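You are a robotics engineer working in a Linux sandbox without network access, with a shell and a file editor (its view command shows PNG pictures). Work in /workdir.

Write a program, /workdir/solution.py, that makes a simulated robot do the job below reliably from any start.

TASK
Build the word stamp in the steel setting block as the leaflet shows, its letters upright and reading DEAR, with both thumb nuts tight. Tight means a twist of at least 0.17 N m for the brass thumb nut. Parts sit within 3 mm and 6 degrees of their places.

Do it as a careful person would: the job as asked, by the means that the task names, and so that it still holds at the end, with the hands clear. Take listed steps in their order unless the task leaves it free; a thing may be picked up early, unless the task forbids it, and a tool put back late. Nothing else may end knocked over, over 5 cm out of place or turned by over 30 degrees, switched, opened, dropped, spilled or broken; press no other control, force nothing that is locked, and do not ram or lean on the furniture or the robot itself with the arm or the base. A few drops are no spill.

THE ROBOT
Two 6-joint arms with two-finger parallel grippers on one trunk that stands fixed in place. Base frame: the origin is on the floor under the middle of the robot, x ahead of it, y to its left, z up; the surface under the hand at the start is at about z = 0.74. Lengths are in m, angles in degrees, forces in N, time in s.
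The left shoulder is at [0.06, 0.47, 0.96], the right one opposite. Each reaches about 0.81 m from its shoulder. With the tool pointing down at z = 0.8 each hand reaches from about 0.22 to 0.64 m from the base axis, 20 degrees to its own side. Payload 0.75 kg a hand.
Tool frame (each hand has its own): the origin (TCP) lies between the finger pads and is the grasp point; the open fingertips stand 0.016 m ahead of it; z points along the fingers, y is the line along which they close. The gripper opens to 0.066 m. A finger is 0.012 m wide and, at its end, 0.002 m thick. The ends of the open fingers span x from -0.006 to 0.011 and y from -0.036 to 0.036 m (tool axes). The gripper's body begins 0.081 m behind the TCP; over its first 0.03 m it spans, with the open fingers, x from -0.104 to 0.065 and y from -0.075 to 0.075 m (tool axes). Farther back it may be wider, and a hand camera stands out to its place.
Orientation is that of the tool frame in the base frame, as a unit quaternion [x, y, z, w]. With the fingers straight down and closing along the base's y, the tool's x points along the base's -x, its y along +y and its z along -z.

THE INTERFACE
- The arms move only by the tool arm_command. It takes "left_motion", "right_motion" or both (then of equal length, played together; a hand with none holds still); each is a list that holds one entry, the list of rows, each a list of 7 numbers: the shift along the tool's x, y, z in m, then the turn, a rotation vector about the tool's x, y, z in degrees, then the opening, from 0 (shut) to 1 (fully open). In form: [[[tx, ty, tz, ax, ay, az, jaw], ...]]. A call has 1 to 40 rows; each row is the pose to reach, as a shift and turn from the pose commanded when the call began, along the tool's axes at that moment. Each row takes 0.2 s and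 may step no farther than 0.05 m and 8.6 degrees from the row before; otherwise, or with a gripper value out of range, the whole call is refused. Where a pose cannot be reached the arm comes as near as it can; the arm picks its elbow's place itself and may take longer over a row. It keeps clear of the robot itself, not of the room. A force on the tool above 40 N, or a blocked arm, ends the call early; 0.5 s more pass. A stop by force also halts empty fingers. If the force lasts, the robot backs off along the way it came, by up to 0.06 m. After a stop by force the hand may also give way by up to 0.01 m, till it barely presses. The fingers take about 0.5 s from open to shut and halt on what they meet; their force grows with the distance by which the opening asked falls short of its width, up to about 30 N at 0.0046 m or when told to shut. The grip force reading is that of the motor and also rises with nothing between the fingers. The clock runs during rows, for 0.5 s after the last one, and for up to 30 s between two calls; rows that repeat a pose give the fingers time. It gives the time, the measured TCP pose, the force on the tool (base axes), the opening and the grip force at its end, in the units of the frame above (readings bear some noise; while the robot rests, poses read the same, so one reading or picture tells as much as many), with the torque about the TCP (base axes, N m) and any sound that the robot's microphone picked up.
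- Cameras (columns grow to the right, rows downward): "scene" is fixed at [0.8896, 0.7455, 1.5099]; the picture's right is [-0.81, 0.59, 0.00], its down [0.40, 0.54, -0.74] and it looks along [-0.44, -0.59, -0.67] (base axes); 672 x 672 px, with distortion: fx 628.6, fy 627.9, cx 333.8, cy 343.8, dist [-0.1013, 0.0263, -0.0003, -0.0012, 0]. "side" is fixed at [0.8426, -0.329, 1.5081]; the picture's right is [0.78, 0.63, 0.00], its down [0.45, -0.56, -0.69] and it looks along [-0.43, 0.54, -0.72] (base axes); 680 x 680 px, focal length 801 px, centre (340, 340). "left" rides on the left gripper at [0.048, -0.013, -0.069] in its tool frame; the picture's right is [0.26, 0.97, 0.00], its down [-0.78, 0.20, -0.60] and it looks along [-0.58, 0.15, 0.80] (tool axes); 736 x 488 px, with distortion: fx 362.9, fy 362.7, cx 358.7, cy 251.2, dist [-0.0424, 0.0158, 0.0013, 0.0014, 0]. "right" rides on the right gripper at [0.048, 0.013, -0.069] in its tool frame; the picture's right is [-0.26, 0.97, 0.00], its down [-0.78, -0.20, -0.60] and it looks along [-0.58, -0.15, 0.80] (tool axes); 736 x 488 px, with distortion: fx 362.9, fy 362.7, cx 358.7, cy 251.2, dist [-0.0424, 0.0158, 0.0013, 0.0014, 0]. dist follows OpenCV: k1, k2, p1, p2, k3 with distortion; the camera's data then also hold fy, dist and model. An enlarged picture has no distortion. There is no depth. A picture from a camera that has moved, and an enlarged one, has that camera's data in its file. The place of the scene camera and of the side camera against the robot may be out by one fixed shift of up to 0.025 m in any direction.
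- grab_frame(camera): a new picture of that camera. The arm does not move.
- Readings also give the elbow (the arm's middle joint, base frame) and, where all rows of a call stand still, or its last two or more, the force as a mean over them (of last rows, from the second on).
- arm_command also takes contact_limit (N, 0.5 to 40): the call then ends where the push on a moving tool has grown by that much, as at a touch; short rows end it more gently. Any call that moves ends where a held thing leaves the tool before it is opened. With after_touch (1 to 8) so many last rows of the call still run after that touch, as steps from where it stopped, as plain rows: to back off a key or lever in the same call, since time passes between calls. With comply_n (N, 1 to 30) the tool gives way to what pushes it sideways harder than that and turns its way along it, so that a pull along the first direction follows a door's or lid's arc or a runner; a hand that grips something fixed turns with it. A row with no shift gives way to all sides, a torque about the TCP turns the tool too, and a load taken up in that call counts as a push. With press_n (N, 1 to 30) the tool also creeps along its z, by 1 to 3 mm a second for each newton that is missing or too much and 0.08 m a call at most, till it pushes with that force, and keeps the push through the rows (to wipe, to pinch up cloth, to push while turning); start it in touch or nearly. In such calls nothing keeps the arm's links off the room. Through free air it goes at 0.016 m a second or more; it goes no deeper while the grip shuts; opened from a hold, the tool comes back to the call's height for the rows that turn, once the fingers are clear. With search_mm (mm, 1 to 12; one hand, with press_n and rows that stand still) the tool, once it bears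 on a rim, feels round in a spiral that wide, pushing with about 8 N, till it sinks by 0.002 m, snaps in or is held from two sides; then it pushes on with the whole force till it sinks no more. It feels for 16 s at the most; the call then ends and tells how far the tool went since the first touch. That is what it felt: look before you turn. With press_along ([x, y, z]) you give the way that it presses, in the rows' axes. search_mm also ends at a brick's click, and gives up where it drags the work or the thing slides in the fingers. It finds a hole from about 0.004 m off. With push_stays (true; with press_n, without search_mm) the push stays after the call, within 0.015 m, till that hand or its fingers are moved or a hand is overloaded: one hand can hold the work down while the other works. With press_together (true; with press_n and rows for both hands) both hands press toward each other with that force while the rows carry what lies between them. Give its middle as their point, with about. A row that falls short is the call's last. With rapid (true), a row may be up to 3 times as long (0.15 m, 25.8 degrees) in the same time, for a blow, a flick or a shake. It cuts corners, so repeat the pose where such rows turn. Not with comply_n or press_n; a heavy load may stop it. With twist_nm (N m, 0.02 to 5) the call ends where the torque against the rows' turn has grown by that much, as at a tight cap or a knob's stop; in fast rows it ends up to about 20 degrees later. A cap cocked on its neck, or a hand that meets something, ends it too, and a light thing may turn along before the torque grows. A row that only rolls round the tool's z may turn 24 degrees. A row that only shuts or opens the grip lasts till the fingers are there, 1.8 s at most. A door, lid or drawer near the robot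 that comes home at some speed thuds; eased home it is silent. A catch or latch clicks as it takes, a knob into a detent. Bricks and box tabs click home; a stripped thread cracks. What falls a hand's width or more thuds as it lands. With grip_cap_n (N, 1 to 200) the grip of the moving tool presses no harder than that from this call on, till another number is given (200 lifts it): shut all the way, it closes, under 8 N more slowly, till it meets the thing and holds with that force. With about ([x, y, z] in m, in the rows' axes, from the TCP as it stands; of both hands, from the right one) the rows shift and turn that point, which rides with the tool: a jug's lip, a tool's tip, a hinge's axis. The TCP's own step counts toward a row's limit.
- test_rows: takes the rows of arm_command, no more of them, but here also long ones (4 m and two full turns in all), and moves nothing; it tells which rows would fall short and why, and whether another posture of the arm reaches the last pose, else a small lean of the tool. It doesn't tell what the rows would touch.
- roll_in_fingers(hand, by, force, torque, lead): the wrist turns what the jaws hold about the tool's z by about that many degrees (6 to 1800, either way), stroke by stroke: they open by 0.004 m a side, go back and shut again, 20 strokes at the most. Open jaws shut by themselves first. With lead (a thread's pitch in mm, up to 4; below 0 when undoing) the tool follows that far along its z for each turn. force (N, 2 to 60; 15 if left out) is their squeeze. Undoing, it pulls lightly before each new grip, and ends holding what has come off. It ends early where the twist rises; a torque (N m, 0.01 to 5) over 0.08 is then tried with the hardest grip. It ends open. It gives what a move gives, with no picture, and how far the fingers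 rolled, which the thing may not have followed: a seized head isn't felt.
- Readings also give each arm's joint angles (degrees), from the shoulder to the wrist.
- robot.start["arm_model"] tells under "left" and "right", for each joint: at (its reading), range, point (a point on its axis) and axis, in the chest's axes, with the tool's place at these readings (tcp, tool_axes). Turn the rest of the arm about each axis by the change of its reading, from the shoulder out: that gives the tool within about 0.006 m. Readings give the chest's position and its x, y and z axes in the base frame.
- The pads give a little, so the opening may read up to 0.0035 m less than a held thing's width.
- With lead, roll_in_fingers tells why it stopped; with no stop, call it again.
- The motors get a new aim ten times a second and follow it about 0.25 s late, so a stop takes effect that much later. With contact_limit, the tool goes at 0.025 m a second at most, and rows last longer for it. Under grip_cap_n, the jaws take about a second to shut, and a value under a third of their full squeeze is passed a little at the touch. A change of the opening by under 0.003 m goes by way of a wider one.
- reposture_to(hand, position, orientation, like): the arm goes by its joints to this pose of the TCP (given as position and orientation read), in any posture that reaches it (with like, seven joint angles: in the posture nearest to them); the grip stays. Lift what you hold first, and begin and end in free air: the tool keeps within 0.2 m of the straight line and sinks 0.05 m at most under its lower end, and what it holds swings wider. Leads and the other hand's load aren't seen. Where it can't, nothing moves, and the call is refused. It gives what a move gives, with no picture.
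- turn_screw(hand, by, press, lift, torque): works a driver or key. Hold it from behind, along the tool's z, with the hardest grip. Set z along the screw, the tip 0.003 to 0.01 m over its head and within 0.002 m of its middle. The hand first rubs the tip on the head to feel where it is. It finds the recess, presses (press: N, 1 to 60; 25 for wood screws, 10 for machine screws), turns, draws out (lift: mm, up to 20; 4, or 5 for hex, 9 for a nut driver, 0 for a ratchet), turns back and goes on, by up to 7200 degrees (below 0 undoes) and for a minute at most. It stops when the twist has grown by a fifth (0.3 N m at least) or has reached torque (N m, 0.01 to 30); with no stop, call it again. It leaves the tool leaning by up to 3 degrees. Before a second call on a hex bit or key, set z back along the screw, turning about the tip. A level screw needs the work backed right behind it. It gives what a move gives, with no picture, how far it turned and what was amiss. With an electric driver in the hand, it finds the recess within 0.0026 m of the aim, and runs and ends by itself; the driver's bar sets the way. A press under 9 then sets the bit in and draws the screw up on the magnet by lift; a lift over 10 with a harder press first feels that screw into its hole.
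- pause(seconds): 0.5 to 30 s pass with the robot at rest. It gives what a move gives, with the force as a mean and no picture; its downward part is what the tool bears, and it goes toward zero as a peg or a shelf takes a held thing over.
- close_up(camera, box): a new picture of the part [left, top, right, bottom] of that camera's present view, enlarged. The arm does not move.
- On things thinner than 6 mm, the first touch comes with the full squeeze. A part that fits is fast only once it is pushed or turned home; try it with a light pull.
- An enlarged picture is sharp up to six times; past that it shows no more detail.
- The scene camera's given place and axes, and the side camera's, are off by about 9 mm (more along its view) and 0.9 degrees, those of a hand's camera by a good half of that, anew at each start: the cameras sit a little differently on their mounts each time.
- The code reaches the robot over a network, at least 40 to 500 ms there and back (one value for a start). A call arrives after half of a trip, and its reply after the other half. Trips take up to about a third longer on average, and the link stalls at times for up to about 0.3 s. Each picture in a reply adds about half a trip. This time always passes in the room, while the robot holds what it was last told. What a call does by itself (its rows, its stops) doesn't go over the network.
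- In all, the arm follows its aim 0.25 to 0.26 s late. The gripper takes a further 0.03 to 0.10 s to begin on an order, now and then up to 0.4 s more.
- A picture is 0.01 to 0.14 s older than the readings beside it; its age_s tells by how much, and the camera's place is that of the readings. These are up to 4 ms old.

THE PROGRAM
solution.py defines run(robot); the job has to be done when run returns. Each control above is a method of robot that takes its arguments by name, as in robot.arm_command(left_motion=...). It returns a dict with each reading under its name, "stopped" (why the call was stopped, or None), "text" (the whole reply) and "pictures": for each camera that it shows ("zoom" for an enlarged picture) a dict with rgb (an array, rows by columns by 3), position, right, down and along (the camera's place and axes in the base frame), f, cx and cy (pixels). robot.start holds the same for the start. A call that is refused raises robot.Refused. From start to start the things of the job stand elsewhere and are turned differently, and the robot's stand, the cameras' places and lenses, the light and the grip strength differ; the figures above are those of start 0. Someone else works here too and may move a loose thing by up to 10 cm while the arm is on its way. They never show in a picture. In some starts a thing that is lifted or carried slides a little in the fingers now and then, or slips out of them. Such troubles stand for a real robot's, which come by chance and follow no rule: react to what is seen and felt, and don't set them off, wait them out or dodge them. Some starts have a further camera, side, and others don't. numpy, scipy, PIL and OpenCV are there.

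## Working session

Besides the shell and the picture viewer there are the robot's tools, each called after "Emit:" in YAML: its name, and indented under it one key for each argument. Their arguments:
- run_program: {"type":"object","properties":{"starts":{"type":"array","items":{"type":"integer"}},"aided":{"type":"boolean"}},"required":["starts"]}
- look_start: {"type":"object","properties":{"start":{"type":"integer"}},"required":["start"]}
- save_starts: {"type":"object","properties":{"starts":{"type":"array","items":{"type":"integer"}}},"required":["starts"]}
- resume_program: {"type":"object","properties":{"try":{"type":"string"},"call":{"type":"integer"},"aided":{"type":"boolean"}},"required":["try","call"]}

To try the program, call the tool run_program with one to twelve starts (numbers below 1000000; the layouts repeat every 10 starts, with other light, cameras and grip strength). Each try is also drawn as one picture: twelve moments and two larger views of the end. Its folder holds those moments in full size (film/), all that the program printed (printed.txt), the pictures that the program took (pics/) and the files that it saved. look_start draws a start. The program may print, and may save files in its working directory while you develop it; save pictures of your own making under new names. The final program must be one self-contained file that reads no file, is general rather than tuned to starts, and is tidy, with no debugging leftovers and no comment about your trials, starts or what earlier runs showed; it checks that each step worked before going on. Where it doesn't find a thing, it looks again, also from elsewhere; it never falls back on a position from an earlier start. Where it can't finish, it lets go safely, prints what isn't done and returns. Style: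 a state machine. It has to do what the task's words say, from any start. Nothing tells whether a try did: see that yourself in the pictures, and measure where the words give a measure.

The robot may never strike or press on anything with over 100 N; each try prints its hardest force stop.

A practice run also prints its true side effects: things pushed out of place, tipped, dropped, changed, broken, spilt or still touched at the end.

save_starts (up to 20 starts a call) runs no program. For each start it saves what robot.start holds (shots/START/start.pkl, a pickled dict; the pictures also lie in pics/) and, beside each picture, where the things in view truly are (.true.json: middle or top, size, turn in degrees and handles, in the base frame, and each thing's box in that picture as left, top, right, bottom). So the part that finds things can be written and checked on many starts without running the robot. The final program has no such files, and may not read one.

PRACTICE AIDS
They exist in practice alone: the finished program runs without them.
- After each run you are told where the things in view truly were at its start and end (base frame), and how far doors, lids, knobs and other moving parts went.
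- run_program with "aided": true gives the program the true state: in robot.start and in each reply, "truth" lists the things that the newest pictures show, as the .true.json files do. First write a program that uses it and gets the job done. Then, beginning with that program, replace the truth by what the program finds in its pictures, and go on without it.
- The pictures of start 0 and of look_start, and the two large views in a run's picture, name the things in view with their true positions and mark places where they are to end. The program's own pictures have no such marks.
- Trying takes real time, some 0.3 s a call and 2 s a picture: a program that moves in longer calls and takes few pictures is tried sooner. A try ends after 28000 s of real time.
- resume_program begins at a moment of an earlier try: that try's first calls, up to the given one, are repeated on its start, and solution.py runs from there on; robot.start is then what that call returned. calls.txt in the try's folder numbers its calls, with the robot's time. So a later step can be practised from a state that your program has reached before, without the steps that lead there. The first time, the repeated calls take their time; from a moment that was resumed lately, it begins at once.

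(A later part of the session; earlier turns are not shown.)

View /tmp/m.png

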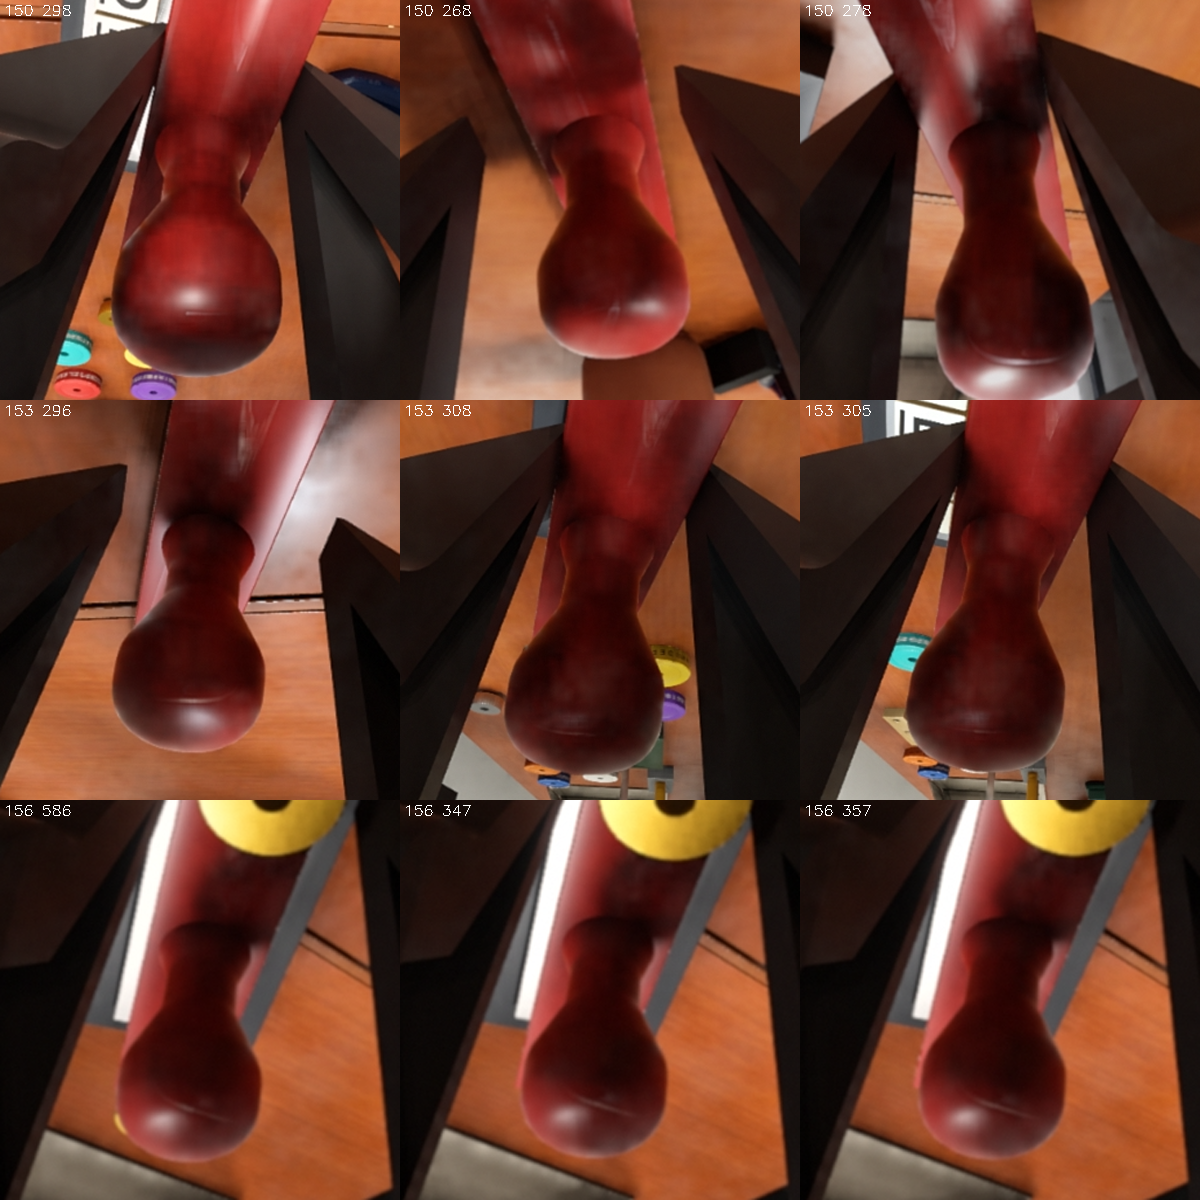

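```bash
cd /workdir && tail -32 runs/043_start155/log.txt | cut -c1-260; tail -5 runs/043_start155/calls.txt | cut -c1-400; cat exp/t_fake.py
```

```text
      sector [ 162.8 -157.2]
   #542 t1124 l arm_ xyz [462.9 198.8 811.1] F [-2.44  1.39  0.72] w 33.2 g 0 
   #543 t1127 l arm_ xyz [459.2 203.6 810.9] F [ 0.6 -0.5  0.4] w 33.2 g 0 
      roll q5 163 twist -0.049 T -0.027 Fz 0 h 0.67 lvl 0.7 astray [-0.7 -0.8  0.7] lag [-0.74 -0.42] bias [ 0.04 -0.04 -0.08  0.14  0.3 ] 
  look v544 left
     sight second nut ok 0.85,0.85/1.00 moved [-0.36 -0.05  0.25  0.17 -0.78 -0.  ]
      -> second nut on frame [53.98 -0.13 38.22  0.08 -0.22 -0.  ] chi 6
      wound h 0.62 turns 6.10 gap 0.11 astray [-0.8 -1.1  0.9] handle frame [ 0.18 -0.14 28.58 -0.07  0.18 -0.03] block [455.52 156.83  88.57]
   #545 t1130 l arm_ xyz [459.6 204.  810.8] F [-0.37  0.43  0.86] w 23.5 g 33 
   #546 t1132 l arm_ xyz [460.  204.3 810.8] F [-2.   1.3  0.5] w 23.7 g 34 
      roll* q5 160 twist 0.235 T 0.322 Fz 0 h 0.62 lvl 0.4 astray [-0.7 -0.2  0.8] lag [-0.89 -0.18] 
      tightened to 0.27 loose 0
   #547 t1133 l arm_ xyz [459.8 204.4 810.9] F [-2.4  2.1 -1.7] w 23.7 g 32 
   #548 t1134 l arm_ xyz [459.4 204.5 811.1] F [-2.52  1.65 -0.72] w 30.8 g 0 
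   #549 t1136 l arm_ xyz [457.2 205.5 858.2] F [-0.02 -0.02 -2.87] w 30.8 g 0 
   #550 t1138 l arm_ xyz [457.3 205.5 859.9] F [-0.64  0.23 -2.49] w 65.6 g 0 
   #551 t1138 l repo xyz [457.3 205.4 860. ] F [-2.7  0.6 -0.4] w 65.6 g 0 
>> The second nut is tightened.
== CHOOSE second nut at 551 cpu 177
  move second nut left hold [  -3.29   -1.9    20.77 -150.      1.07] -> frame [54.   0.  37.6  0.   0.   0. ]
== INSPECT second nut at 551 cpu 177
  look v552 left
     sight setting block ok 0.76,0.72/0.46 moved [-0.01 -0.33 -0.11 -0.14  0.04  0.15]
      -> setting block on table [455.22 156.92  -0.19   0.28  -0.04  88.59] chi 2
      sits handle True frame [ 0.19 -0.12 28.58 -0.08  0.18 -0.01]
      sits first nut True frame [-54.11   0.11  39.2   -0.06  -0.02   0.  ]
      sits second nut True frame [53.96 -0.13 38.18  0.18 -0.44 -0.  ]
== RETREAT second nut at 552 cpu 179
   #553 t1144 l arm_ xyz [371.1  96.5 861.3] F [-4.   4.6  0.2] w 65.6 g 0  left hand out of reach, approached as far as the arm can: row 12 (row 12: joint 6 at its end (1 is at the shoulder); short by 0.023 m and 1.0 degrees)
   #554 t1145 l arm_ xyz [369.1  88.  862.7] F [-4.4  3.9 -0.7] w 65.6 g 0  left hand out of reach, approached as far as the arm can: row 1 (row 1: joint 6 at its end (1 is at the shoulder); short by 0.014 m and 1.0 degrees)
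!! TROUBLE the left arm was stopped: it fell short
>> retreat: the left arm was stopped: it fell short
550 1137.6 s arm_command
551 1138.5 s reposture_to
552 1138.6 s grab_frame
553 1143.9 s arm_command
554 1144.7 s arm_command
"""kinematic dry run: a fake robot that moves perfectly and a fake vision that knows the truth"""
exec(open('/workdir/tools/dev.py').read())
s=int(sys.argv[1]); T=layout(s)
if len(T)<10: T.append(truepose(.39,.6,-90))
class Fake:
    class Refused(Exception): pass
    def __init__(f):
        f.start=pickle.load(open(f'/workdir/shots/{s}/start.pkl','rb')); f.aim={k:toolof(f.start,k) for k in SIDES}; f.jaw={k:.066 for k in SIDES}; f.n=0; f.t=0; f.torque=0
        f.mount={k:inv(f.aim[k])@Picture(f.start['pictures'][k]).given for k in SIDES}
    def tool(f,k):
        q=joints_for(SIDES[k],f.aim[k]); return tool_at(SIDES[k],2*q-held_up(SIDES[k],q))
    def reply(f):
        r={'stopped':None,'text':'','clock':f.t}; f.n+=1
        for k in SIDES:
            t=f.tool(k); r.update({k+'_orientation':Rotation.from_matrix(t[:3,:3]).as_quat(),k+'_position':t[:3,3],k+'_gripper_width':f.jaw[k],k+'_ft_force':np.zeros(3),k+'_wrist_torque':-f.torque*t[:3,2],k+'_gripper_force':0})
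        return r
    def arm_command(f,left_motion=None,right_motion=None,**o):
        k='left' if left_motion else 'right'; rows=(left_motion or right_motion)[0]; assert 1<=len(rows)<=40,len(rows)
        P=[np.eye(4)]+[pose_of(np.r_[r[:3],np.radians(r[3:6])]) for r in rows]
        for a,b in zip(P,P[1:]):
            d=S6(inv(a)@b); ang=np.linalg.norm(d[3:]); assert np.linalg.norm(d[:3])<50 and (ang<8.6 or (ang<24 and np.linalg.norm(d[:3])<2 and np.hypot(*d[3:5])<2)),d
        f.aim[k]=f.aim[k]@P[-1]; f.jaw[k]=max(rows[-1][6]*.066,J.move.hold.width-.001 if J.move and rows[-1][6]==0 else 0); f.t+=.5+.2*len(rows)
        f.torque=.3*(J.move is not None and J.move.part in J.nuts and rows[-1][6]==0 and J.belief.support[J.move.part]==J.frame and J.hands.height(J.move)<0)
        return f.reply()
    def reposture_to(f,hand,position,orientation,like): f.aim[hand]=pose(Rotation.from_quat(orientation).as_matrix(),position); f.t+=1.5; return f.reply()
    def grab_frame(f,camera):
        d=dict(f.start['pictures'][camera]); c=f.tool(camera)@f.mount[camera]; d.update(position=c[:3,3],right=c[:3,0],down=c[:3,1],along=c[:3,2]); f.t+=.5; return {'pictures':{camera:d}}
def _find(e,part,*a,**k): e.belief.seat(part,TABLE,shift(z=-.74)@T[e.parts.index(part)],spread(.1,.1)); return True
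Eyes.find=_find; Eyes.track=Eyes.confirm=Eyes.gauge_fingers=lambda *a,**k:True; Eyes.map_table=lambda e:e.bare.fill(True)
F=Fake(); J=Job(F); t0=time.time()
for n in('pick','draw','set_down','screw'):
    def w(f,n):
        def g(j):
            m=j.move; print('  ',n,m.part,m.side,'lean %.0f'%angle_between(m.hold.tool[:3,2],-UP),*([j.way*1e3] if n=='draw' else []),'t%.0f'%F.t); return f(j)
        return g
    if n!='pick' or '-v' in sys.argv: setattr(Job,n,w(getattr(Job,n),n))
_p=print
def print(*a):
    if not str(a[0]).startswith('The ') or 'not' in a[0]: _p(*a)
J.run(); _p('layout',s,'calls',F.n,'sim %.0f cpu %.0f'%(F.t,time.time()-t0),'stretch %.0f'%(stud_stretch(J.hands.room(),J.belief.place(J.block))*1e3),'drawn',J.drawn*1e3)
```

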